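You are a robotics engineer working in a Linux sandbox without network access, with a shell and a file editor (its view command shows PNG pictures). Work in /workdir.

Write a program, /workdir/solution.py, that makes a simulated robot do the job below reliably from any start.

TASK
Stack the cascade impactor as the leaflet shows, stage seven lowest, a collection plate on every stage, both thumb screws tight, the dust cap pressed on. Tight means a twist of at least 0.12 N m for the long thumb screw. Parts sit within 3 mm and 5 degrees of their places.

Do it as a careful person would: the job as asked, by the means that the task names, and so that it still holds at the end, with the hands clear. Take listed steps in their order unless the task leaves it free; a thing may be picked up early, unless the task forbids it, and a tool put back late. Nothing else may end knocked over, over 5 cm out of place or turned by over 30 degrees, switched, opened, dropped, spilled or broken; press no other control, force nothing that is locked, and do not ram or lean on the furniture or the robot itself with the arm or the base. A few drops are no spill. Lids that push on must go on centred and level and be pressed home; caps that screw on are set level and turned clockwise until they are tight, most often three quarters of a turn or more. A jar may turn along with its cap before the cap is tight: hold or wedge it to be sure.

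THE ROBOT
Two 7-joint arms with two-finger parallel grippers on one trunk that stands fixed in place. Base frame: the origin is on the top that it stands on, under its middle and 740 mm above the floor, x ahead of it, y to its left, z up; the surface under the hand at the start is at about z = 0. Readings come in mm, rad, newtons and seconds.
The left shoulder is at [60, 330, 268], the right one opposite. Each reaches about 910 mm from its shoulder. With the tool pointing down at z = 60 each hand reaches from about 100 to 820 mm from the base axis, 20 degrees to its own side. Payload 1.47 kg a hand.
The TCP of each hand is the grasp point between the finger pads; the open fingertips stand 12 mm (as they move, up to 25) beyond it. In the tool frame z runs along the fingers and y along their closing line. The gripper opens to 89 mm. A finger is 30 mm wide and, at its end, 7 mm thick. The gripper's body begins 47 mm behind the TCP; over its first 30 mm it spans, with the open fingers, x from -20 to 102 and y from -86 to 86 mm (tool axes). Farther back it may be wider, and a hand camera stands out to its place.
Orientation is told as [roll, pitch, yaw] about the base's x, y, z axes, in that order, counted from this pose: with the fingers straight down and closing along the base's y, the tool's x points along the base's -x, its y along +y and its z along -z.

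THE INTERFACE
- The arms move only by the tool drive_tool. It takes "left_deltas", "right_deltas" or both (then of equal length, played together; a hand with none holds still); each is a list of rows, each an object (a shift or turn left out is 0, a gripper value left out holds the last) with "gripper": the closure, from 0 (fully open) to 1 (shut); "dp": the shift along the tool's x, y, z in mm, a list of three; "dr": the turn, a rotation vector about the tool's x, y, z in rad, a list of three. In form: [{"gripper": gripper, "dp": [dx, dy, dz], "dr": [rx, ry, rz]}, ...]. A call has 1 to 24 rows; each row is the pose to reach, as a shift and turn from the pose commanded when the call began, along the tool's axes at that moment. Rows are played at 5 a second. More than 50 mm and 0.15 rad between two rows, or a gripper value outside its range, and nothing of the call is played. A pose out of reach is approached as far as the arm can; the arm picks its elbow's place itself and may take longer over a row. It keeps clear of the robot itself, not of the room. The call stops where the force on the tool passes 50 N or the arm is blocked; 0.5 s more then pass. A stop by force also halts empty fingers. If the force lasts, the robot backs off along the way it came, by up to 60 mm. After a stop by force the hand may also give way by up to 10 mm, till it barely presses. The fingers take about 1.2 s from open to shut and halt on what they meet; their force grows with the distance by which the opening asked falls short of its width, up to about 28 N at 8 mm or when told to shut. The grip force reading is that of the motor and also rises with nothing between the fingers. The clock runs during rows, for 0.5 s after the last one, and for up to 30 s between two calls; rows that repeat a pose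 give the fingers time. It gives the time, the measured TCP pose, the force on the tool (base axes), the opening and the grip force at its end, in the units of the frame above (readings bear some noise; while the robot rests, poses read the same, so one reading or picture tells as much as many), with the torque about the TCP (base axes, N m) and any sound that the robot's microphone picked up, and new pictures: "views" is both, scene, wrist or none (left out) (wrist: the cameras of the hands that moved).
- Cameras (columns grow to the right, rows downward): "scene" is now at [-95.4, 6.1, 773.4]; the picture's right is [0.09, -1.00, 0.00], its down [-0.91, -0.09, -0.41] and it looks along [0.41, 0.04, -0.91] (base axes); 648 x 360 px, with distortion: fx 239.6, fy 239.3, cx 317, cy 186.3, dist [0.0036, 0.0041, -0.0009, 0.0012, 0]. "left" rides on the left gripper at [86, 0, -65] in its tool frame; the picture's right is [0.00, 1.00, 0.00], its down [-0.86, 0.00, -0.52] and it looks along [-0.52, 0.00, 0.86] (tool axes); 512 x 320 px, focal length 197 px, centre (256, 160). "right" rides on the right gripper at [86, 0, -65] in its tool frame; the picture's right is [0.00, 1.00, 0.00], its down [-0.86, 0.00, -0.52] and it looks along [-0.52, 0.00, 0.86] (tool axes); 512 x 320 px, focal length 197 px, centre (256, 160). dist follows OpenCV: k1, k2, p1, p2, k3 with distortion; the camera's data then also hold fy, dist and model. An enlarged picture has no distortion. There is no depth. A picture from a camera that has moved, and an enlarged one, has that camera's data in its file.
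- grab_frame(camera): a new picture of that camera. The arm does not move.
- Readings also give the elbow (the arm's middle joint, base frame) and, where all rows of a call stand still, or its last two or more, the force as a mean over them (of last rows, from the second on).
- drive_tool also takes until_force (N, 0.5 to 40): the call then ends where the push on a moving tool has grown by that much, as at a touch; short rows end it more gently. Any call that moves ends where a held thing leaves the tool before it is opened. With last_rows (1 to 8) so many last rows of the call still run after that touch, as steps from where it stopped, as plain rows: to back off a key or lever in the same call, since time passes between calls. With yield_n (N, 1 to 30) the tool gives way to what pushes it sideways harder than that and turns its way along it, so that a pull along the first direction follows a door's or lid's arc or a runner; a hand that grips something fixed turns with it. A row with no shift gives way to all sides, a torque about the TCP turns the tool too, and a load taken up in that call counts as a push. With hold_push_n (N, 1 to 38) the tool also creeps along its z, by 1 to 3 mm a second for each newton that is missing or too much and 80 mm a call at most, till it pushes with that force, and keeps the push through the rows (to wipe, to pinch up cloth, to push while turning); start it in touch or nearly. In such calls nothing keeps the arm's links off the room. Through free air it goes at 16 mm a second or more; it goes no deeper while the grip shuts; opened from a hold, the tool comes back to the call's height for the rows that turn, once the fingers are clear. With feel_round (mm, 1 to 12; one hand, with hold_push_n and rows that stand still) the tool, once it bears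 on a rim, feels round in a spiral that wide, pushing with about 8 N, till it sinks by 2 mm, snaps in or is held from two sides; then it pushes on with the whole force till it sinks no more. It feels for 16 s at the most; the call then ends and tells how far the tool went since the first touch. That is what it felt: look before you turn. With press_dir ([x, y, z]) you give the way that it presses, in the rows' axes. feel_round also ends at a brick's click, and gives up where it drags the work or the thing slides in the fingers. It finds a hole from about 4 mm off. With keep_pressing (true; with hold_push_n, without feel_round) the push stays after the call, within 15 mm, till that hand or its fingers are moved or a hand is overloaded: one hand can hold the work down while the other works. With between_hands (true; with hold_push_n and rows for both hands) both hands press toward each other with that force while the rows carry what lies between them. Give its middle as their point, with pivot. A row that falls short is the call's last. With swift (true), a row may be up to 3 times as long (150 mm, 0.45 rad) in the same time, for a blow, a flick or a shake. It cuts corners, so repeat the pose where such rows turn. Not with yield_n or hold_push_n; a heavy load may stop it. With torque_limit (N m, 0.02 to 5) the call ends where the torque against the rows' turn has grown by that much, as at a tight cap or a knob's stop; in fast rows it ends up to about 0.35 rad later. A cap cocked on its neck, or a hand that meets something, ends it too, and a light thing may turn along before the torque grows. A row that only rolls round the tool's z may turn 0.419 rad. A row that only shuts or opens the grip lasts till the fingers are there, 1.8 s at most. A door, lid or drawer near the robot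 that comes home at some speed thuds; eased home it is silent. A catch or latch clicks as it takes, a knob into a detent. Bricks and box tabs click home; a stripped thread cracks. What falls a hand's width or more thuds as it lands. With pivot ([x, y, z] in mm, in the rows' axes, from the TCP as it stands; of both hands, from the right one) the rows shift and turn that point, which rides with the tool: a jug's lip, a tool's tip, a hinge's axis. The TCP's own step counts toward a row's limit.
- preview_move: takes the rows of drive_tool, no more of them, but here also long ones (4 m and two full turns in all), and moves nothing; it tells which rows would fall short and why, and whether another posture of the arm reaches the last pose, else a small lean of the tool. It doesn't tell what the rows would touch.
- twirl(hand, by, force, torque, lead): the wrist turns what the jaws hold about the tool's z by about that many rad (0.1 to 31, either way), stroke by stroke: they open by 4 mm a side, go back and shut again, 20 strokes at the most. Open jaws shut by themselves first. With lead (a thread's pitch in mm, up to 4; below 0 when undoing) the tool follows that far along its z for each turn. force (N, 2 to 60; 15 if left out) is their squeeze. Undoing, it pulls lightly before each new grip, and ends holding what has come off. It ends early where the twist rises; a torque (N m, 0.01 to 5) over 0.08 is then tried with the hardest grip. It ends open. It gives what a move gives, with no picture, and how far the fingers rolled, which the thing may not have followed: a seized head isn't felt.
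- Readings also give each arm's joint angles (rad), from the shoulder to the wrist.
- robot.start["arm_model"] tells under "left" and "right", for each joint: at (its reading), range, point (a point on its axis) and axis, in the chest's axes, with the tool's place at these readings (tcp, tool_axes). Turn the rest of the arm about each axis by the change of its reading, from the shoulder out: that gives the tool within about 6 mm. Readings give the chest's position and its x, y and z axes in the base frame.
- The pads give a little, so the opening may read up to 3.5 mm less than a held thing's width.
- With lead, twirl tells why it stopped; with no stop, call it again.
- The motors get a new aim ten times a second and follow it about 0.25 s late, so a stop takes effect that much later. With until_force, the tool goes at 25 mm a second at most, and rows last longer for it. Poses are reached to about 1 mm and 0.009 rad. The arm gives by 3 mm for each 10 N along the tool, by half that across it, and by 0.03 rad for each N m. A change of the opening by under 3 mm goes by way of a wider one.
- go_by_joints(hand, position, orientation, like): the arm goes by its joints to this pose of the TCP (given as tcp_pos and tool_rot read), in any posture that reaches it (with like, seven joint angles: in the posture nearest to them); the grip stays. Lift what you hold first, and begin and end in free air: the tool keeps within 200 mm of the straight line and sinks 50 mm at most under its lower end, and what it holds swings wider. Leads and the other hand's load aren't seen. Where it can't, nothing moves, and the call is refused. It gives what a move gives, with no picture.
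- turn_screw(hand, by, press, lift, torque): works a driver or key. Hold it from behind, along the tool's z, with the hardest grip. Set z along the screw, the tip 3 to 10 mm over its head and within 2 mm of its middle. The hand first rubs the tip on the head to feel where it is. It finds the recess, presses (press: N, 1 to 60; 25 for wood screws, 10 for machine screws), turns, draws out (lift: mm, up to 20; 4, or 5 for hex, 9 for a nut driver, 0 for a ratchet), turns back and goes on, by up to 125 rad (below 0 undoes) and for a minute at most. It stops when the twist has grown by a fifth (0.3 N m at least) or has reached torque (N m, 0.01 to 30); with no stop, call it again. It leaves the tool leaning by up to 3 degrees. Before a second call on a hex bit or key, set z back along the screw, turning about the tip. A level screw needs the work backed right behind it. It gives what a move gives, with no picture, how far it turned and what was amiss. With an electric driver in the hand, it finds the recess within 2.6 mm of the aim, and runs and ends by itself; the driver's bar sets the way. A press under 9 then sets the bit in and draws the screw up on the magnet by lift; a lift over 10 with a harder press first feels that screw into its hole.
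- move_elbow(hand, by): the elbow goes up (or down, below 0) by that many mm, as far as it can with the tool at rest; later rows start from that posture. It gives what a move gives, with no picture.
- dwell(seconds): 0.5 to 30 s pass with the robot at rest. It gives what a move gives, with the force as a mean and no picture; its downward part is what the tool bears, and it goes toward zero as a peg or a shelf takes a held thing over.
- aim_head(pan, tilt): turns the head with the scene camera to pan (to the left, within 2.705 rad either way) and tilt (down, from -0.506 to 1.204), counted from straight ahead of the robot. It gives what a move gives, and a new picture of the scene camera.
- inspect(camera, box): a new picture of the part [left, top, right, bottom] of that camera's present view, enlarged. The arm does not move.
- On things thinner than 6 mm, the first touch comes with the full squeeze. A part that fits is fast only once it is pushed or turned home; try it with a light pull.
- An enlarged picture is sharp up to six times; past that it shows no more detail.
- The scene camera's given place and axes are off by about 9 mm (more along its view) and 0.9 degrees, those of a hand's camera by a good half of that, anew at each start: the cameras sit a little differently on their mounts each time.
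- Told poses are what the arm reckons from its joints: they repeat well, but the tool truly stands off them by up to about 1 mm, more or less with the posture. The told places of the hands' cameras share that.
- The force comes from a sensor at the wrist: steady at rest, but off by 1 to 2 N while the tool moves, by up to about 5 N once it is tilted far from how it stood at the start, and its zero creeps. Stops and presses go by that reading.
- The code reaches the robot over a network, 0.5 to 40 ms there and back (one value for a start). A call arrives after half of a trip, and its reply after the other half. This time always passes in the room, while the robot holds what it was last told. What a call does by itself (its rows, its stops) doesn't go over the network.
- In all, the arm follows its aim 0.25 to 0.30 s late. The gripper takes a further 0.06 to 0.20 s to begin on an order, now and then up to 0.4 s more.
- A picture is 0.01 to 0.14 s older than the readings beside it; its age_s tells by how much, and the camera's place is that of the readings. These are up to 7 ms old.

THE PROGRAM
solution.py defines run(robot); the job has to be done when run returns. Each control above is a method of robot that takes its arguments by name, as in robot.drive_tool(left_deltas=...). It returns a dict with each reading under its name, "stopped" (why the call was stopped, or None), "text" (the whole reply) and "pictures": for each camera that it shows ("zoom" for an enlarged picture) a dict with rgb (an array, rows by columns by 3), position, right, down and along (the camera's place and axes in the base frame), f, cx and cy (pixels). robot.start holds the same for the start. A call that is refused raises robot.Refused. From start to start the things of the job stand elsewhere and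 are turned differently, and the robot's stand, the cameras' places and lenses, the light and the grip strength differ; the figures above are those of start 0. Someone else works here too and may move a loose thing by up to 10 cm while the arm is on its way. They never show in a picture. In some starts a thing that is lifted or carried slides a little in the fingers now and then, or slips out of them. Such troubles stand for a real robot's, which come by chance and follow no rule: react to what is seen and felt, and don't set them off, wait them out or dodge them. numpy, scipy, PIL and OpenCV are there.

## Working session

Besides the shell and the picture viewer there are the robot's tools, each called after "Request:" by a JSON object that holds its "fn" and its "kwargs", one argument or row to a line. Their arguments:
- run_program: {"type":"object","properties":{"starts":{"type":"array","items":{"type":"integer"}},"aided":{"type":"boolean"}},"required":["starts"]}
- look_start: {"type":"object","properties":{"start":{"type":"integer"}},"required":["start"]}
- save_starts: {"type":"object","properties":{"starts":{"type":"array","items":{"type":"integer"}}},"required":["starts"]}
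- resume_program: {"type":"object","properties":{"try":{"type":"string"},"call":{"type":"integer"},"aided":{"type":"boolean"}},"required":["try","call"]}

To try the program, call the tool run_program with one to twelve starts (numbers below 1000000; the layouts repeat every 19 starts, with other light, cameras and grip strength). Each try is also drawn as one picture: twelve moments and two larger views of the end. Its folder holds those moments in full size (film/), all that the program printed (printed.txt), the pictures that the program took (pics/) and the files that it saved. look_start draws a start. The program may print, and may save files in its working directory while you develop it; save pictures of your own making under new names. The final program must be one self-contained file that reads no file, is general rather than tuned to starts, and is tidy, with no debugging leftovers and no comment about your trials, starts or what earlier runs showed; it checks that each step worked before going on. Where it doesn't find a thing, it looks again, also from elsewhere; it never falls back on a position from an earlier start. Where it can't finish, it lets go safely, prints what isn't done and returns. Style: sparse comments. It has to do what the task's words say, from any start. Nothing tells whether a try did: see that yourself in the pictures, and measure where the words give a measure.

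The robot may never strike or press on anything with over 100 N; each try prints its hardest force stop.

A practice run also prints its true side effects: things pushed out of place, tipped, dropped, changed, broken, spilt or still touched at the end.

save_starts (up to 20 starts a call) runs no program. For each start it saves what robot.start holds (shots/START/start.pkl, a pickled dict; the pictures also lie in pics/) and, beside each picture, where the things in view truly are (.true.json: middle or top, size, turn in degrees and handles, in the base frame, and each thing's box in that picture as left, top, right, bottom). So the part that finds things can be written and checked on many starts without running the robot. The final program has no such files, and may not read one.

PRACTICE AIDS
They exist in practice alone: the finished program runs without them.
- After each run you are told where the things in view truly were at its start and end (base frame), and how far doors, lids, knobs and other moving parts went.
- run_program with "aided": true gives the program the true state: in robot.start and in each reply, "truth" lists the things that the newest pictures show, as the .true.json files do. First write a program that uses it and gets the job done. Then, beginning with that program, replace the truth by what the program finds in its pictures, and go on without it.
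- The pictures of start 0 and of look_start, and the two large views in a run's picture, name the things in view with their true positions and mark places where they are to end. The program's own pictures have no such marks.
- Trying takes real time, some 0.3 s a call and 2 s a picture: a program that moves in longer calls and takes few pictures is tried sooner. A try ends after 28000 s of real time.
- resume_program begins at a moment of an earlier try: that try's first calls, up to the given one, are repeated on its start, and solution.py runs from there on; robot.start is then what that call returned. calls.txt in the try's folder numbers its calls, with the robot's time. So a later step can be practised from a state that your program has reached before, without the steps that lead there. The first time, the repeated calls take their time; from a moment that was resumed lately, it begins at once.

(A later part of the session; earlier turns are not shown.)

Request:
{"fn": "run_program", "kwargs": {
  "starts": [277,278,279,280,281,282,283,284,285,287,291,296]
}}

```text
start 277: the program ran to its end; ended at 1176 s after 815 calls; force stops 0; side effects: none; picture: runs/052_start277/film.png
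truly, at the start (base frame, mm): impactor base middle [322.0, 229.0, 38.0], turned -142.0 degrees; backup filter middle [134.0, 264.0, 5.0], turned 131.0 degrees; black jet stage middle [466.0, 532.0, 11.0], turned 74.0 degrees; collection plate middle [85.0, 149.0, 5.0], turned -168.0 degrees; purple jet stage middle [447.0, 420.0, 11.0], turned 39.0 degrees; collection plate middle [243.0, 297.0, 5.0], turned -28.0 degrees; blue jet stage middle [606.0, 255.0, 11.0], turned 163.0 degrees; collection plate middle [286.0, 56.0, 5.0], turned -122.0 degrees; green jet stage middle [474.0, 314.0, 11.0], turned -24.0 degrees; collection plate middle [356.0, -36.0, 5.0], turned -77.0 degrees; yellow jet stage middle [275.0, 391.0, 11.0], turned -127.0 degrees; collection plate middle [390.0, 36.0, 5.0], turned -94.0 degrees; orange jet stage middle [598.0, 491.0, 11.0], turned 7.0 degrees; collection plate middle [-48.0, 103.0, 5.0], turned -128.0 degrees; red jet stage middle [471.0, 121.0, 11.0], turned 117.0 degrees; collection plate middle [218.0, 100.0, 5.0], turned 22.0 degrees
truly, at the end (base frame, mm): impactor base middle [322.0, 229.0, 38.0], turned -142.0 degrees; black jet stage middle [320.0, 231.0, 45.0], turned 24.0 degrees; purple jet stage middle [320.0, 231.0, 63.0], turned 21.0 degrees; blue jet stage middle [320.0, 231.0, 81.0], turned 152.0 degrees; green jet stage middle [320.0, 231.0, 99.0], turned -69.0 degrees; yellow jet stage middle [321.0, 231.0, 117.0], turned -141.0 degrees; orange jet stage middle [321.0, 231.0, 135.0], turned -23.0 degrees; red jet stage middle [321.0, 231.0, 153.0], turned 117.0 degrees; inlet cone middle [320.0, 231.0, 191.0], turned 51.0 degrees; clamp yoke middle [320.0, 232.0, 197.0], turned -142.0 degrees; long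 thumb screw middle [368.0, 268.0, 143.0], turned -97.0 degrees; long thumb screw middle [273.0, 195.0, 143.0], turned -134.0 degrees; dust cap middle [320.0, 231.0, 219.0], turned -161.0 degrees; leaflet middle [558.0, -93.0, 133.0], turned -143.0 degrees
black stage: the black stage has slipped out
yoke: the yoke has slipped out
The impactor is assembled.

start 278: the program ran to its end; ended at 1317 s after 908 calls; force stops 0; side effects: none; picture: runs/052_start278/film.png
truly, at the start (base frame, mm): impactor base middle [342.0, 209.0, 38.0], turned -157.0 degrees; backup filter middle [166.0, 211.0, 5.0], turned -57.0 degrees; black jet stage middle [250.0, 479.0, 11.0], turned -139.0 degrees; purple jet stage middle [263.0, 379.0, 11.0], turned -52.0 degrees; collection plate middle [134.0, 21.0, 5.0], turned -44.0 degrees; blue jet stage middle [524.0, 542.0, 11.0], turned 19.0 degrees; collection plate middle [-42.0, 126.0, 5.0], turned -68.0 degrees; green jet stage middle [614.0, 302.0, 11.0], turned -87.0 degrees; collection plate middle [528.0, 128.0, 5.0], turned -122.0 degrees; yellow jet stage middle [437.0, 351.0, 11.0], turned 133.0 degrees; collection plate middle [227.0, 74.0, 5.0], turned 82.0 degrees; orange jet stage middle [712.0, 261.0, 11.0], turned 113.0 degrees; collection plate middle [265.0, 1.0, 5.0], turned 97.0 degrees; red jet stage middle [429.0, 65.0, 11.0], turned 69.0 degrees; collection plate middle [132.0, 112.0, 5.0], turned -142.0 degrees; inlet cone middle [585.0, 421.0, 31.0], turned -172.0 degrees
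truly, at the end (base frame, mm): impactor base middle [341.0, 209.0, 38.0], turned -157.0 degrees; black jet stage middle [341.0, 212.0, 45.0], turned 146.0 degrees; purple jet stage middle [341.0, 212.0, 63.0], turned -52.0 degrees; blue jet stage middle [341.0, 212.0, 81.0], turned -41.0 degrees; green jet stage middle [340.0, 212.0, 99.0], turned -147.0 degrees; yellow jet stage middle [341.0, 212.0, 117.0], turned 104.0 degrees; orange jet stage middle [340.0, 212.0, 135.0], turned 26.0 degrees; red jet stage middle [341.0, 212.0, 153.0], turned 84.0 degrees; inlet cone middle [341.0, 212.0, 191.0], turned 143.0 degrees; clamp yoke middle [340.0, 212.0, 197.0], turned 23.0 degrees; long thumb screw middle [285.0, 188.0, 143.0], turned -87.0 degrees; long thumb screw middle [396.0, 235.0, 143.0], turned -81.0 degrees; dust cap middle [341.0, 211.0, 220.0], turned -103.0 degrees; leaflet middle [603.0, -13.0, 133.0], turned -132.0 degrees
filter: the filter has slipped out
plate: the plate has slipped out
The impactor is assembled.

start 279: the program ran to its end; ended at 1127 s after 792 calls; force stops 0; side effects: none; picture: runs/052_start279/film.png
truly, at the start (base frame, mm): impactor base middle [337.0, -226.0, 38.0], turned -47.0 degrees; backup filter middle [415.0, -42.0, 5.0], turned -138.0 degrees; black jet stage middle [210.0, -39.0, 11.0], turned -37.0 degrees; collection plate middle [250.0, -339.0, 5.0], turned 37.0 degrees; purple jet stage middle [468.0, -102.0, 11.0], turned -97.0 degrees; collection plate middle [468.0, -305.0, 5.0], turned 156.0 degrees; blue jet stage middle [284.0, 24.0, 11.0], turned 9.0 degrees; collection plate middle [656.0, -267.0, 5.0], turned -84.0 degrees; green jet stage middle [256.0, -110.0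, 11.0], turned -46.0 degrees; collection plate middle [777.0, -366.0, 5.0], turned -171.0 degrees; yellow jet stage middle [153.0, -245.0, 11.0], turned 172.0 degrees; collection plate middle [574.0, -426.0, 5.0], turned 154.0 degrees; orange jet stage middle [94.0, 112.0, 11.0], turned 35.0 degrees; collection plate middle [502.0, -502.0, 5.0], turned 14.0 degrees; red jet stage middle [99.0, -102.0, 11.0], turned 20.0 degrees; collection plate middle [506.0, -377.0, 5.0], turned -173.0 degrees
truly, at the end (base frame, mm): impactor base middle [337.0, -226.0, 38.0], turned -47.0 degrees; black jet stage middle [336.0, -227.0, 45.0], turned -6.0 degrees; purple jet stage middle [337.0, -227.0, 63.0], turned -118.0 degrees; blue jet stage middle [337.0, -227.0, 81.0], turned 9.0 degrees; green jet stage middle [337.0, -227.0, 99.0], turned -76.0 degrees; yellow jet stage middle [337.0, -227.0, 117.0], turned 112.0 degrees; orange jet stage middle [337.0, -226.0, 135.0], turned -24.0 degrees; red jet stage middle [337.0, -227.0, 153.0], turned -10.0 degrees; inlet cone middle [336.0, -227.0, 191.0], turned 15.0 degrees; clamp yoke middle [335.0, -227.0, 197.0], turned -47.0 degrees; long thumb screw middle [295.0, -183.0, 143.0], turned 47.0 degrees; long thumb screw middle [376.0, -272.0, 143.0], turned 91.0 degrees; dust cap middle [336.0, -227.0, 219.0], turned -107.0 degrees; leaflet middle [655.0, -19.0, 133.0], turned -36.0 degrees
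red stage: the red stage has slipped out
The impactor is assembled.

start 280: the program ran to its end; ended at 1104 s after 813 calls; force stops 0; side effects: none; picture: runs/052_start280/film.png
truly, at the start (base frame, mm): impactor base middle [284.0, -354.0, 38.0], turned 176.0 degrees; backup filter middle [671.0, -378.0, 5.0], turned -121.0 degrees; black jet stage middle [181.0, -226.0, 11.0], turned 135.0 degrees; collection plate middle [473.0, -505.0, 5.0], turned 123.0 degrees; purple jet stage middle [265.0, -7.0, 11.0], turned -8.0 degrees; collection plate middle [491.0, -395.0, 5.0], turned -102.0 degrees; blue jet stage middle [-96.0, -121.0, 11.0], turned -137.0 degrees; collection plate middle [708.0, -460.0, 5.0], turned -83.0 degrees; green jet stage middle [484.0, -163.0, 11.0], turned 107.0 degrees; collection plate middle [559.0, -451.0, 5.0], turned -12.0 degrees; yellow jet stage middle [85.0, -167.0, 11.0], turned 69.0 degrees; collection plate middle [399.0, -702.0, 5.0], turned 60.0 degrees; orange jet stage middle [121.0, -7.0, 11.0], turned -130.0 degrees; collection plate middle [453.0, -599.0, 5.0], turned -9.0 degrees; red jet stage middle [223.0, -112.0, 11.0], turned 27.0 degrees; collection plate middle [615.0, -280.0, 5.0], turned 23.0 degrees
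truly, at the end (base frame, mm): impactor base middle [284.0, -354.0, 38.0], turned 176.0 degrees; black jet stage middle [284.0, -351.0, 45.0], turned -150.0 degrees; purple jet stage middle [285.0, -351.0, 63.0], turned -67.0 degrees; blue jet stage middle [285.0, -351.0, 81.0], turned 103.0 degrees; green jet stage middle [285.0, -351.0, 99.0], turned 106.0 degrees; yellow jet stage middle [285.0, -350.0, 117.0], turned 24.0 degrees; orange jet stage middle [284.0, -351.0, 135.0], turned -160.0 degrees; red jet stage middle [285.0, -351.0, 153.0], turned -33.0 degrees; inlet cone middle [285.0, -351.0, 191.0], turned -69.0 degrees; clamp yoke middle [284.0, -350.0, 197.0], turned -4.0 degrees; long thumb screw middle [344.0, -355.0, 143.0], turned -56.0 degrees; long thumb screw middle [224.0, -347.0, 143.0], turned -13.0 degrees; dust cap middle [285.0, -351.0, 219.0], turned 39.0 degrees
The impactor is assembled.

start 281: the program ran to its end; ended at 1286 s after 944 calls; force stops 0; side effects: none; picture: runs/052_start281/film.png
truly, at the start (base frame, mm): impactor base middle [211.0, 52.0, 38.0], turned -89.0 degrees; black jet stage middle [376.0, 434.0, 11.0], turned -5.0 degrees; collection plate middle [165.0, -99.0, 5.0], turned -53.0 degrees; purple jet stage middle [70.0, 180.0, 11.0], turned -98.0 degrees; collection plate middle [337.0, -152.0, 5.0], turned 65.0 degrees; collection plate middle [48.0, -178.0, 5.0], turned -78.0 degrees; yellow jet stage middle [287.0, 402.0, 11.0], turned 158.0 degrees; collection plate middle [246.0, -193.0, 5.0], turned 131.0 degrees; orange jet stage middle [251.0, 304.0, 11.0], turned 150.0 degrees; collection plate middle [419.0, -262.0, 5.0], turned -140.0 degrees; red jet stage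 middle [161.0, 237.0, 11.0], turned 162.0 degrees; collection plate middle [314.0, -59.0, 5.0], turned -1.0 degrees; inlet cone middle [387.0, 210.0, 31.0], turned -70.0 degrees; clamp yoke middle [383.0, 45.0, 6.0], turned -95.0 degrees; long thumb screw middle [197.0, -332.0, 86.0], turned -90.0 degrees; long thumb screw middle [266.0, -332.0, 86.0], turned -90.0 degrees
truly, at the end (base frame, mm): impactor base middle [211.0, 52.0, 38.0], turned -90.0 degrees; black jet stage middle [209.0, 52.0, 45.0], turned -80.0 degrees; purple jet stage middle [209.0, 52.0, 63.0], turned -86.0 degrees; blue jet stage middle [209.0, 52.0, 81.0], turned -48.0 degrees; green jet stage middle [209.0, 52.0, 99.0], turned 65.0 degrees; yellow jet stage middle [209.0, 53.0, 117.0], turned 83.0 degrees; orange jet stage middle [209.0, 53.0, 135.0], turned -180.0 degrees; red jet stage middle [209.0, 52.0, 153.0], turned -123.0 degrees; inlet cone middle [209.0, 52.0, 191.0], turned -116.0 degrees; clamp yoke middle [208.0, 52.0, 197.0], turned -90.0 degrees; long thumb screw middle [209.0, -8.0, 143.0], turned 49.0 degrees; long thumb screw middle [208.0, 112.0, 143.0], turned -29.0 degrees; dust cap middle [210.0, 52.0, 220.0], turned -50.0 degrees
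The impactor is assembled.

start 282: the program ran to its end; ended at 1354 s after 918 calls; force stops 0; side effects: none; picture: runs/052_start282/film.png
truly, at the start (base frame, mm): impactor base middle [235.0, 123.0, 38.0], turned -136.0 degrees; backup filter middle [131.0, 185.0, 5.0], turned -85.0 degrees; black jet stage middle [461.0, 334.0, 11.0], turned -150.0 degrees; collection plate middle [257.0, 297.0, 5.0], turned 36.0 degrees; purple jet stage middle [285.0, 23.0, 11.0], turned 97.0 degrees; collection plate middle [181.0, 255.0, 5.0], turned -47.0 degrees; blue jet stage middle [647.0, 397.0, 11.0], turned -3.0 degrees; collection plate middle [295.0, -102.0, 5.0], turned -90.0 degrees; green jet stage middle [395.0, 9.0, 11.0], turned -46.0 degrees; collection plate middle [458.0, 145.0, 5.0], turned 83.0 degrees; yellow jet stage middle [600.0, 482.0, 11.0], turned -12.0 degrees; collection plate middle [91.0, 41.0, 5.0], turned -168.0 degrees; orange jet stage middle [582.0, 279.0, 11.0], turned -76.0 degrees; collection plate middle [375.0, 167.0, 5.0], turned -146.0 degrees; red jet stage middle [368.0, 295.0, 11.0], turned 164.0 degrees; collection plate middle [174.0, -59.0, 5.0], turned -128.0 degrees
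truly, at the end (base frame, mm): impactor base middle [235.0, 122.0, 38.0], turned -136.0 degrees; black jet stage middle [233.0, 123.0, 45.0], turned 179.0 degrees; purple jet stage middle [233.0, 123.0, 63.0], turned 67.0 degrees; blue jet stage middle [233.0, 123.0, 81.0], turned -33.0 degrees; green jet stage middle [233.0, 123.0, 99.0], turned -91.0 degrees; yellow jet stage middle [233.0, 123.0, 117.0], turned -72.0 degrees; orange jet stage middle [233.0, 123.0, 135.0], turned -106.0 degrees; red jet stage middle [233.0, 122.0, 153.0], turned 119.0 degrees; inlet cone middle [233.0, 122.0, 191.0], turned 86.0 degrees; clamp yoke middle [233.0, 123.0, 197.0], turned -136.0 degrees; long thumb screw middle [276.0, 166.0, 143.0], turned 98.0 degrees; long thumb screw middle [190.0, 82.0, 143.0], turned -170.0 degrees; dust cap middle [233.0, 122.0, 220.0], turned -67.0 degrees
plate: the left arm was stopped: stopped (right hand): the held thing left the tool; the commanded pose is now the measured one
plate: the left arm was stopped: stopped (right hand): the held thing left the tool; the commanded pose is now the measured one
screw: the screw has slipped out
The impactor is assembled.

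start 283: the program ran to its end; ended at 1598 s after 1096 calls; force stops 0; side effects: none; picture: runs/052_start283/film.png
truly, at the start (base frame, mm): impactor base middle [183.0, 309.0, 38.0], turned -97.0 degrees; backup filter middle [221.0, 38.0, 5.0], turned 33.0 degrees; black jet stage middle [39.0, 662.0, 11.0], turned -118.0 degrees; collection plate middle [322.0, 165.0, 5.0], turned 106.0 degrees; purple jet stage middle [54.0, 199.0, 11.0], turned 175.0 degrees; collection plate middle [335.0, 82.0, 5.0], turned -98.0 degrees; collection plate middle [376.0, -24.0, 5.0], turned 95.0 degrees; green jet stage middle [347.0, 286.0, 11.0], turned 85.0 degrees; collection plate middle [130.0, 174.0, 5.0], turned -59.0 degrees; yellow jet stage middle [21.0, 446.0, 11.0], turned -172.0 degrees; collection plate middle [414.0, 205.0, 5.0], turned 7.0 degrees; orange jet stage middle [313.0, 711.0, 11.0], turned 43.0 degrees; collection plate middle [219.0, 155.0, 5.0], turned 1.0 degrees; collection plate middle [7.0, 92.0, 5.0], turned -13.0 degrees; inlet cone middle [348.0, 491.0, 31.0], turned -123.0 degrees; clamp yoke middle [342.0, 376.0, 6.0], turned -23.0 degrees
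truly, at the end (base frame, mm): impactor base middle [219.0, 297.0, 38.0], turned -98.0 degrees; black jet stage middle [216.0, 297.0, 45.0], turned 69.0 degrees; purple jet stage middle [216.0, 296.0, 63.0], turned 48.0 degrees; blue jet stage middle [216.0, 296.0, 81.0], turned 93.0 degrees; green jet stage middle [217.0, 295.0, 99.0], turned 69.0 degrees; yellow jet stage middle [216.0, 295.0, 117.0], turned 123.0 degrees; orange jet stage middle [216.0, 295.0, 135.0], turned -19.0 degrees; red jet stage middle [216.0, 296.0, 153.0], turned -42.0 degrees; inlet cone middle [216.0, 296.0, 191.0], turned -169.0 degrees; clamp yoke middle [216.0, 297.0, 197.0], turned -98.0 degrees; long thumb screw middle [208.0, 238.0, 143.0], turned -36.0 degrees; long thumb screw middle [225.0, 357.0, 143.0], turned -56.0 degrees; dust cap middle [217.0, 296.0, 220.0], turned -98.0 degrees; leaflet middle [561.0, 261.0, 133.0], turned -93.0 degrees
black stage: the black stage has slipped out
black stage: the black stage has slipped out
plate: the plate has slipped out
screw: the screw does not find its post
The impactor is assembled.

start 284: the program ran to its end; ended at 1046 s after 774 calls; force stops 0; side effects: none; picture: runs/052_start284/film.png
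truly, at the start (base frame, mm): impactor base middle [355.0, -316.0, 38.0], turned -52.0 degrees; backup filter middle [444.0, -444.0, 5.0], turned 23.0 degrees; black jet stage middle [176.0, -249.0, 11.0], turned -88.0 degrees; collection plate middle [194.0, -359.0, 5.0], turned 134.0 degrees; purple jet stage middle [104.0, 109.0, 11.0], turned -64.0 degrees; collection plate middle [280.0, -486.0, 5.0], turned 117.0 degrees; blue jet stage middle [215.0, -82.0, 11.0], turned 156.0 degrees; collection plate middle [551.0, -447.0, 5.0], turned 113.0 degrees; green jet stage middle [118.0, -129.0, 11.0], turned 6.0 degrees; collection plate middle [541.0, -226.0, 5.0], turned 141.0 degrees; yellow jet stage middle [340.0, -99.0, 11.0], turned 131.0 degrees; collection plate middle [377.0, -502.0, 5.0], turned -177.0 degrees; orange jet stage middle [317.0, 30.0, 11.0], turned -62.0 degrees; collection plate middle [614.0, -361.0, 5.0], turned -73.0 degrees; red jet stage middle [479.0, -151.0, 11.0], turned 31.0 degrees; collection plate middle [482.0, -515.0, 5.0], turned -137.0 degrees
truly, at the end (base frame, mm): impactor base middle [354.0, -317.0, 38.0], turned -53.0 degrees; black jet stage middle [353.0, -318.0, 45.0], turned -74.0 degrees; collection plate middle [354.0, -318.0, 167.0], turned 74.0 degrees; purple jet stage middle [353.0, -318.0, 63.0], turned -154.0 degrees; blue jet stage middle [353.0, -319.0, 81.0], turned 96.0 degrees; green jet stage middle [353.0, -319.0, 99.0], turned -70.0 degrees; yellow jet stage middle [353.0, -319.0, 117.0], turned 86.0 degrees; orange jet stage middle [353.0, -318.0, 135.0], turned -123.0 degrees; red jet stage middle [354.0, -318.0, 153.0], turned 45.0 degrees; inlet cone middle [353.0, -319.0, 191.0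], turned 63.0 degrees; clamp yoke middle [353.0, -319.0, 197.0], turned -53.0 degrees; long thumb screw middle [316.0, -271.0, 143.0], turned 7.0 degrees; long thumb screw middle [388.0, -367.0, 143.0], turned -66.0 degrees; dust cap middle [353.0, -319.0, 219.0], turned 142.0 degrees
The impactor is assembled.

start 285: the program ran to its end; ended at 1125 s after 815 calls; force stops 0; side effects: none; picture: runs/052_start285/film.png
truly, at the start (base frame, mm): impactor base middle [274.0, 152.0, 38.0], turned -141.0 degrees; backup filter middle [224.0, -42.0, 5.0], turned 58.0 degrees; black jet stage middle [424.0, 207.0, 11.0], turned 10.0 degrees; collection plate middle [45.0, 236.0, 5.0], turned 32.0 degrees; purple jet stage middle [387.0, 61.0, 11.0], turned -44.0 degrees; collection plate middle [138.0, -143.0, 5.0], turned 95.0 degrees; blue jet stage middle [429.0, 472.0, 11.0], turned 144.0 degrees; collection plate middle [254.0, 285.0, 5.0], turned 144.0 degrees; green jet stage middle [350.0, -39.0, 11.0], turned -2.0 degrees; collection plate middle [110.0, 0.0, 5.0], turned -145.0 degrees; yellow jet stage middle [675.0, 303.0, 11.0], turned 86.0 degrees; collection plate middle [95.0, 183.0, 5.0], turned -157.0 degrees; orange jet stage middle [597.0, 479.0, 11.0], turned 103.0 degrees; collection plate middle [63.0, -68.0, 5.0], turned -26.0 degrees; red jet stage middle [598.0, 233.0, 11.0], turned -133.0 degrees; collection plate middle [139.0, 75.0, 5.0], turned -140.0 degrees
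truly, at the end (base frame, mm): impactor base middle [274.0, 151.0, 38.0], turned -142.0 degrees; black jet stage middle [273.0, 154.0, 45.0], turned 9.0 degrees; purple jet stage middle [273.0, 153.0, 63.0], turned -60.0 degrees; blue jet stage middle [273.0, 154.0, 81.0], turned 83.0 degrees; green jet stage middle [273.0, 154.0, 99.0], turned -63.0 degrees; yellow jet stage middle [273.0, 154.0, 117.0], turned 38.0 degrees; orange jet stage middle [273.0, 154.0, 135.0], turned 42.0 degrees; red jet stage middle [273.0, 154.0, 153.0], turned -179.0 degrees; inlet cone middle [274.0, 154.0, 191.0], turned 128.0 degrees; clamp yoke middle [272.0, 154.0, 197.0], turned -142.0 degrees; long thumb screw middle [226.0, 116.0, 143.0], turned -179.0 degrees; long thumb screw middle [320.0, 191.0, 143.0], turned -16.0 degrees; dust cap middle [274.0, 154.0, 219.0], turned -44.0 degrees; leaflet middle [578.0, -37.0, 133.0], turned -136.0 degrees
The impactor is assembled.

start 287: the program ran to its end; ended at 1086 s after 783 calls; force stops 0; side effects: none; picture: runs/052_start287/film.png
truly, at the start (base frame, mm): impactor base middle [367.0, 368.0, 38.0], turned 48.0 degrees; backup filter middle [224.0, 282.0, 5.0], turned 170.0 degrees; black jet stage middle [570.0, 269.0, 11.0], turned -119.0 degrees; purple jet stage middle [341.0, 513.0, 11.0], turned 13.0 degrees; collection plate middle [134.0, 229.0, 5.0], turned -121.0 degrees; blue jet stage middle [378.0, 620.0, 11.0], turned -7.0 degrees; collection plate middle [271.0, 58.0, 5.0], turned -2.0 degrees; green jet stage middle [475.0, 290.0, 11.0], turned -128.0 degrees; collection plate middle [488.0, 202.0, 5.0], turned 42.0 degrees; yellow jet stage middle [577.0, 471.0, 11.0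], turned -150.0 degrees; collection plate middle [32.0, -127.0, 5.0], turned 3.0 degrees; orange jet stage middle [622.0, 555.0, 11.0], turned -21.0 degrees; collection plate middle [435.0, 115.0, 5.0], turned 177.0 degrees; red jet stage middle [733.0, 387.0, 11.0], turned -37.0 degrees; collection plate middle [113.0, -147.0, 5.0], turned -61.0 degrees; inlet cone middle [514.0, 533.0, 31.0], turned -136.0 degrees
truly, at the end (base frame, mm): impactor base middle [367.0, 368.0, 38.0], turned 48.0 degrees; black jet stage middle [369.0, 366.0, 45.0], turned -119.0 degrees; purple jet stage middle [369.0, 366.0, 63.0], turned -2.0 degrees; blue jet stage middle [369.0, 366.0, 81.0], turned -67.0 degrees; green jet stage middle [369.0, 366.0, 99.0], turned -128.0 degrees; yellow jet stage middle [369.0, 366.0, 117.0], turned -165.0 degrees; orange jet stage middle [369.0, 366.0, 135.0], turned -52.0 degrees; red jet stage middle [369.0, 366.0, 153.0], turned -37.0 degrees; inlet cone middle [369.0, 366.0, 191.0], turned -166.0 degrees; clamp yoke middle [368.0, 366.0, 197.0], turned 48.0 degrees; long thumb screw middle [328.0, 322.0, 143.0], turned -36.0 degrees; long thumb screw middle [409.0, 410.0, 143.0], turned -18.0 degrees; dust cap middle [369.0, 366.0, 219.0], turned -62.0 degrees
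The impactor is assembled.

start 291: the program ran to its end; ended at 2617 s after 1550 calls; force stops 0; side effects: ci plate2 on the floor; picture: runs/052_start291/film.png
truly, at the start (base frame, mm): impactor base middle [338.0, -305.0, 38.0], turned -51.0 degrees; backup filter middle [677.0, -371.0, 5.0], turned -177.0 degrees; black jet stage middle [199.0, -87.0, 11.0], turned -45.0 degrees; collection plate middle [426.0, -72.0, 5.0], turned -39.0 degrees; purple jet stage middle [200.0, -187.0, 11.0], turned 53.0 degrees; collection plate middle [480.0, -391.0, 5.0], turned 148.0 degrees; blue jet stage middle [185.0, 74.0, 11.0], turned -20.0 degrees; collection plate middle [463.0, -470.0, 5.0], turned 116.0 degrees; green jet stage middle [371.0, -124.0, 11.0], turned -153.0 degrees; collection plate middle [250.0, -472.0, 5.0], turned -98.0 degrees; yellow jet stage middle [0.0, -144.0, 11.0], turned 117.0 degrees; collection plate middle [556.0, -353.0, 5.0], turned -66.0 degrees; orange jet stage middle [106.0, -34.0, 11.0], turned -106.0 degrees; collection plate middle [672.0, -492.0, 5.0], turned 19.0 degrees; red jet stage middle [198.0, -376.0, 11.0], turned -88.0 degrees; collection plate middle [340.0, -514.0, 5.0], turned 172.0 degrees
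truly, at the end (base frame, mm): impactor base middle [338.0, -305.0, 38.0], turned -51.0 degrees; black jet stage middle [336.0, -307.0, 45.0], turned -105.0 degrees; purple jet stage middle [336.0, -307.0, 63.0], turned 53.0 degrees; blue jet stage middle [336.0, -307.0, 81.0], turned -110.0 degrees; green jet stage middle [335.0, -307.0, 99.0], turned 177.0 degrees; yellow jet stage middle [335.0, -307.0, 117.0], turned 76.0 degrees; orange jet stage middle [335.0, -307.0, 135.0], turned 141.0 degrees; collection plate middle [-274.0, 1037.0, -735.0], turned -101.0 degrees; red jet stage middle [335.0, -307.0, 153.0], turned -73.0 degrees; inlet cone middle [281.0, 33.0, 31.0], turned 2.0 degrees; clamp yoke middle [485.0, -215.0, 6.0], turned 90.0 degrees; long thumb screw middle [548.0, -668.0, 86.0], turned -31.0 degrees; long thumb screw middle [584.0, -609.0, 86.0], turned -31.0 degrees; dust cap middle [707.0, -581.0, 8.0], turned 160.0 degrees; leaflet middle [641.0, -63.0, 133.0], turned -49.0 degrees
plate: the plate has slipped out
orange stage: the orange stage has slipped out
plate: the plate has slipped out
plate: the fallen plate could not be taken up
plate: the plate is nowhere to be seen
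plate: the plate is nowhere to be seen
plate: the plate is nowhere to be seen
plate: the fallen plate could not be taken up
plate: the plate is nowhere to be seen
plate: the fallen plate could not be taken up
Stopped: gave up after 8 attempts. Not done: plate, cone, yoke, screw, screwing in, screw, screwing in, tightening, tightening, cap, pressing the cap.

start 296: the program ran to its end; ended at 1065 s after 759 calls; force stops 0; side effects: none; picture: runs/052_start296/film.png
truly, at the start (base frame, mm): impactor base middle [322.0, 229.0, 38.0], turned -142.0 degrees; backup filter middle [134.0, 264.0, 5.0], turned 131.0 degrees; black jet stage middle [466.0, 532.0, 11.0], turned 74.0 degrees; collection plate middle [85.0, 149.0, 5.0], turned -168.0 degrees; purple jet stage middle [447.0, 420.0, 11.0], turned 39.0 degrees; collection plate middle [243.0, 297.0, 5.0], turned -28.0 degrees; blue jet stage middle [606.0, 255.0, 11.0], turned 163.0 degrees; collection plate middle [286.0, 56.0, 5.0], turned -122.0 degrees; green jet stage middle [474.0, 314.0, 11.0], turned -24.0 degrees; collection plate middle [356.0, -36.0, 5.0], turned -77.0 degrees; yellow jet stage middle [275.0, 391.0, 11.0], turned -127.0 degrees; collection plate middle [390.0, 36.0, 5.0], turned -94.0 degrees; orange jet stage middle [598.0, 491.0, 11.0], turned 7.0 degrees; collection plate middle [-48.0, 103.0, 5.0], turned -128.0 degrees; red jet stage middle [471.0, 121.0, 11.0], turned 117.0 degrees; collection plate middle [218.0, 100.0, 5.0], turned 22.0 degrees
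truly, at the end (base frame, mm): impactor base middle [322.0, 229.0, 38.0], turned -142.0 degrees; black jet stage middle [321.0, 231.0, 45.0], turned 43.0 degrees; purple jet stage middle [321.0, 231.0, 63.0], turned 8.0 degrees; blue jet stage middle [321.0, 231.0, 81.0], turned 163.0 degrees; green jet stage middle [321.0, 230.0, 99.0], turned -70.0 degrees; yellow jet stage middle [322.0, 231.0, 117.0], turned -142.0 degrees; orange jet stage middle [321.0, 231.0, 135.0], turned -24.0 degrees; red jet stage middle [321.0, 231.0, 153.0], turned 101.0 degrees; inlet cone middle [321.0, 231.0, 191.0], turned 50.0 degrees; clamp yoke middle [321.0, 231.0, 197.0], turned -142.0 degrees; long thumb screw middle [368.0, 268.0, 143.0], turned -115.0 degrees; long thumb screw middle [273.0, 195.0, 143.0], turned -125.0 degrees; dust cap middle [321.0, 230.0, 220.0], turned -160.0 degrees
survey: the right camera could not be calibrated
The impactor is assembled.
```

View /workdir/runs/052_start291/film.png

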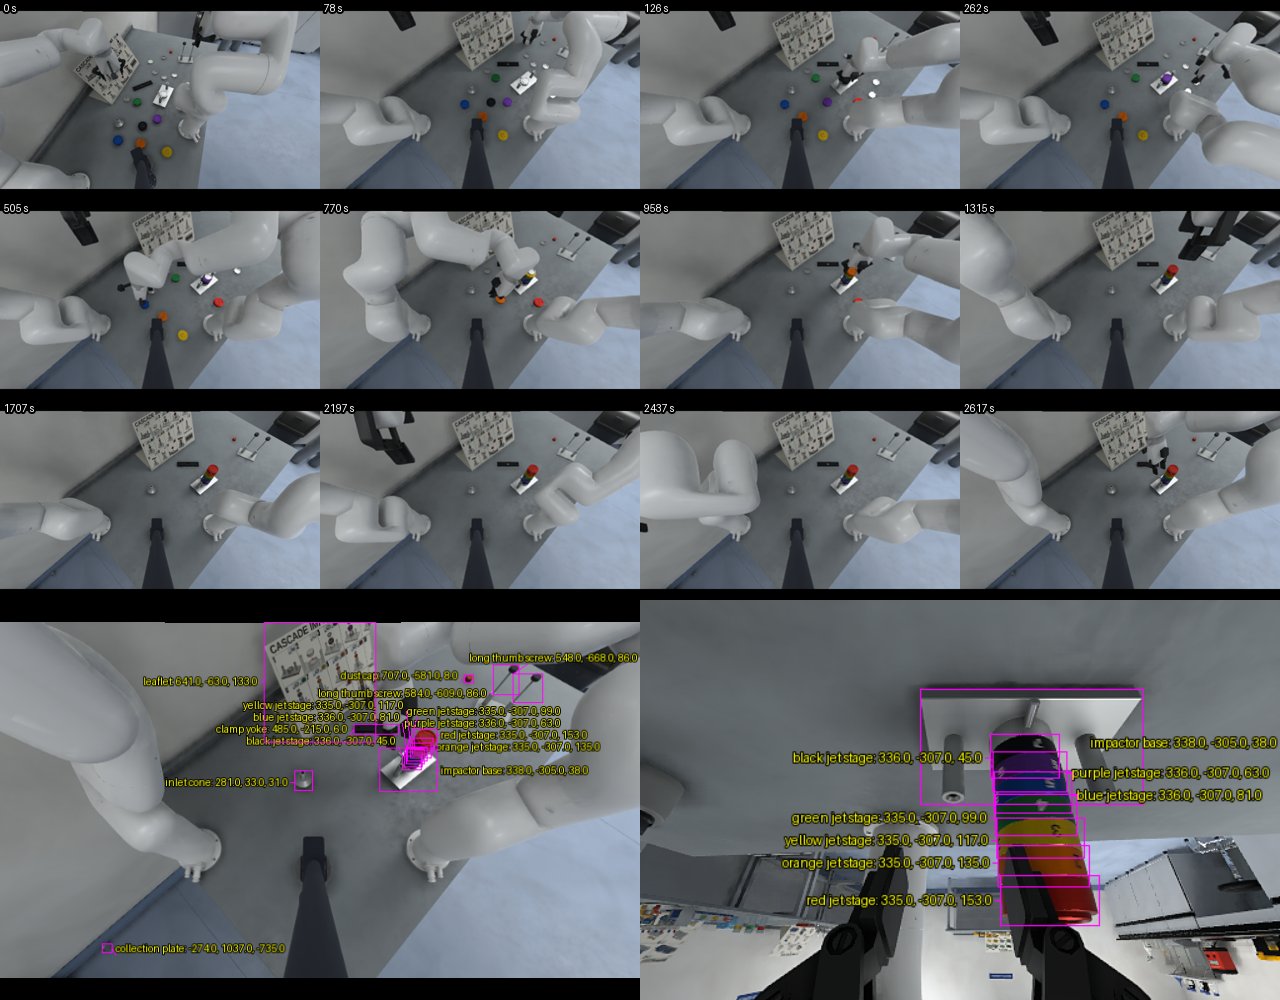

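View /workdir/runs/052_start282/film.png

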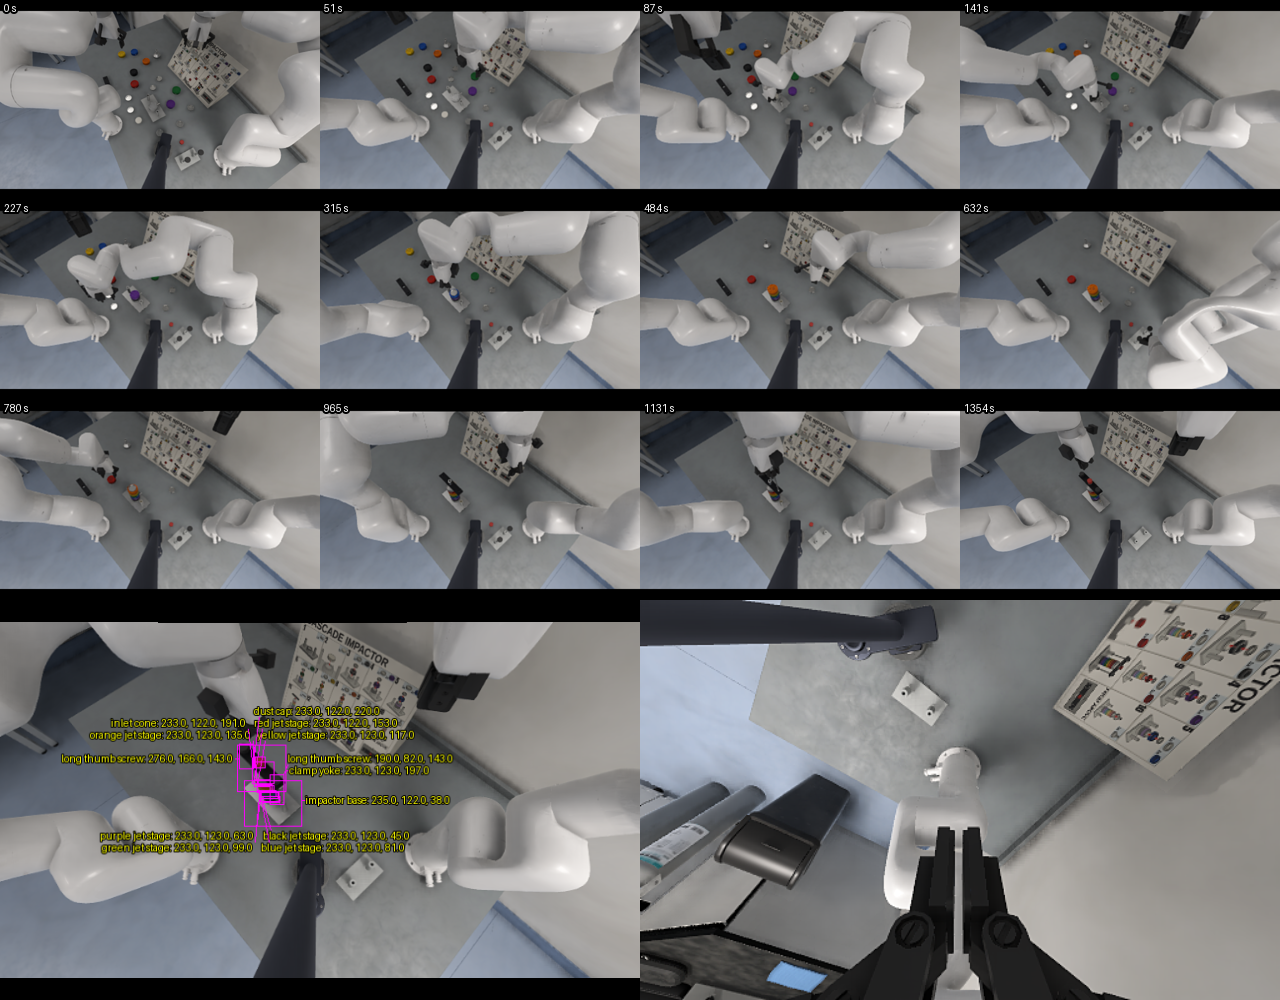

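```bash
cd /workdir; cmp solution.py runs/052_start291/solution.py && echo same; grep -n "open(\|pickle\|DEBUG\|truth\|imread\|imwrite" solution.py; grep -n "^import\|^from" solution.py; grep -n "#" solution.py | grep -v -- "# -----" | cut -c1-160; grep -n "TORQUE\|torque" solution.py | cut -c1-150; grep -c "slipped out\|left the tool" runs/052_start*/printed.txt
```

```text
same
814:    shown[shown] = in_the_open(ground[shown])
1784:    def in_the_open(self, view, points):
2:from contextlib import suppress
3:from functools import cache, partial
4:from itertools import product
6:import cv2
7:import numpy as np
8:from scipy.optimize import least_squares
9:from scipy.sparse.csgraph import dijkstra
10:from scipy.spatial.transform import Rotation
104:# (joint frame, origin: shoulder, elbow or wrist, spheres) of the right arm; the left is its mirror image
360:# An outline is an array of edge points, each with its place, its direction and the way that it faces.
385:        self.bite = bite  # height of the fingertips over the part's foot
387:        self.border = border  # round the part in a close-up; a fluted knob looks round only from afar
432:# (radius, height) round the sections of the turned parts: up the outside and back through the inside
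817:    # unlike a shadow or the table's rim, a part has edges that run in all directions
1227:    # looking
2079:            # the play of each joint is used to keep the stack plumb
2189:        # from over the yoke the camera would not see the post
2225:                # the thread takes only while the screw stands plumb
2230:                # a hand that went along with the knob would walk the stack away
1002:    def twirl(self, angle, torque):
1003:        """Turns a knob on; tells whether the twist rose to the torque."""
1004:        reply = self.call('twirl', hand=self.hand, by=angle, lead=THREAD_PITCH, torque=torque)
1006:        return 'torque asked' in str(reply['stopped'])
2233:            free = stroke > 0 and arm.roll(first + stroke, SCREW.width - 3, torque_limit=0.08)
runs/052_start277/printed.txt:2
runs/052_start278/printed.txt:2
runs/052_start279/printed.txt:1
runs/052_start280/printed.txt:0
runs/052_start281/printed.txt:0
runs/052_start282/printed.txt:3
runs/052_start283/printed.txt:3
runs/052_start284/printed.txt:0
runs/052_start285/printed.txt:0
runs/052_start287/printed.txt:0
runs/052_start291/printed.txt:3
runs/052_start296/printed.txt:0
```

```bash
cd /workdir && grep -n "def tighten" -A19 solution.py | cut -c1-140; grep -n "TWIST\|TIGHT" solution.py | head -3
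```

```text
2242:    def tighten(self, side):
2243-        screw = self.screw_at(side)
2244-        arm, first, last = self.reach_knob(screw)
2245-        turned, tight = 0, False
2246-        while turned < 45 and not tight:
2247-            tcp = self.wind_back(arm, screw, first + 0.3)
2248-            arm.move(tcp)
2249-            arm.settle(np.zeros(3), tcp, 0.5)
2250-            tight = arm.twirl(last - first - 0.5, TIGHT if turned < 20 else 0.8 * TIGHT)
2251-            turned += last - first - 0.5
2252-        arm.grip(SCREW.width + FINGER_GAP)
2253-        arm.shift(50 * UP, step=15)
2254-        screw.at[2] = SCREW_HOME
2255-        proud = self.touch_top(arm, screw.at + SCREW.height * UP)
2256-        screw.at[2] += np.clip(proud, 0, SCREW_START - SCREW_HOME)
2257-        arm.shift(70 * UP, step=15)
2258-        if not tight or proud > 2.5:
2259-            raise Trouble('the screw is not tight')
2260-
2261-    def touch_top(self, arm, top):
1916:TIGHT = 0.18
2250:            tight = arm.twirl(last - first - 0.5, TIGHT if turned < 20 else 0.8 * TIGHT)
```

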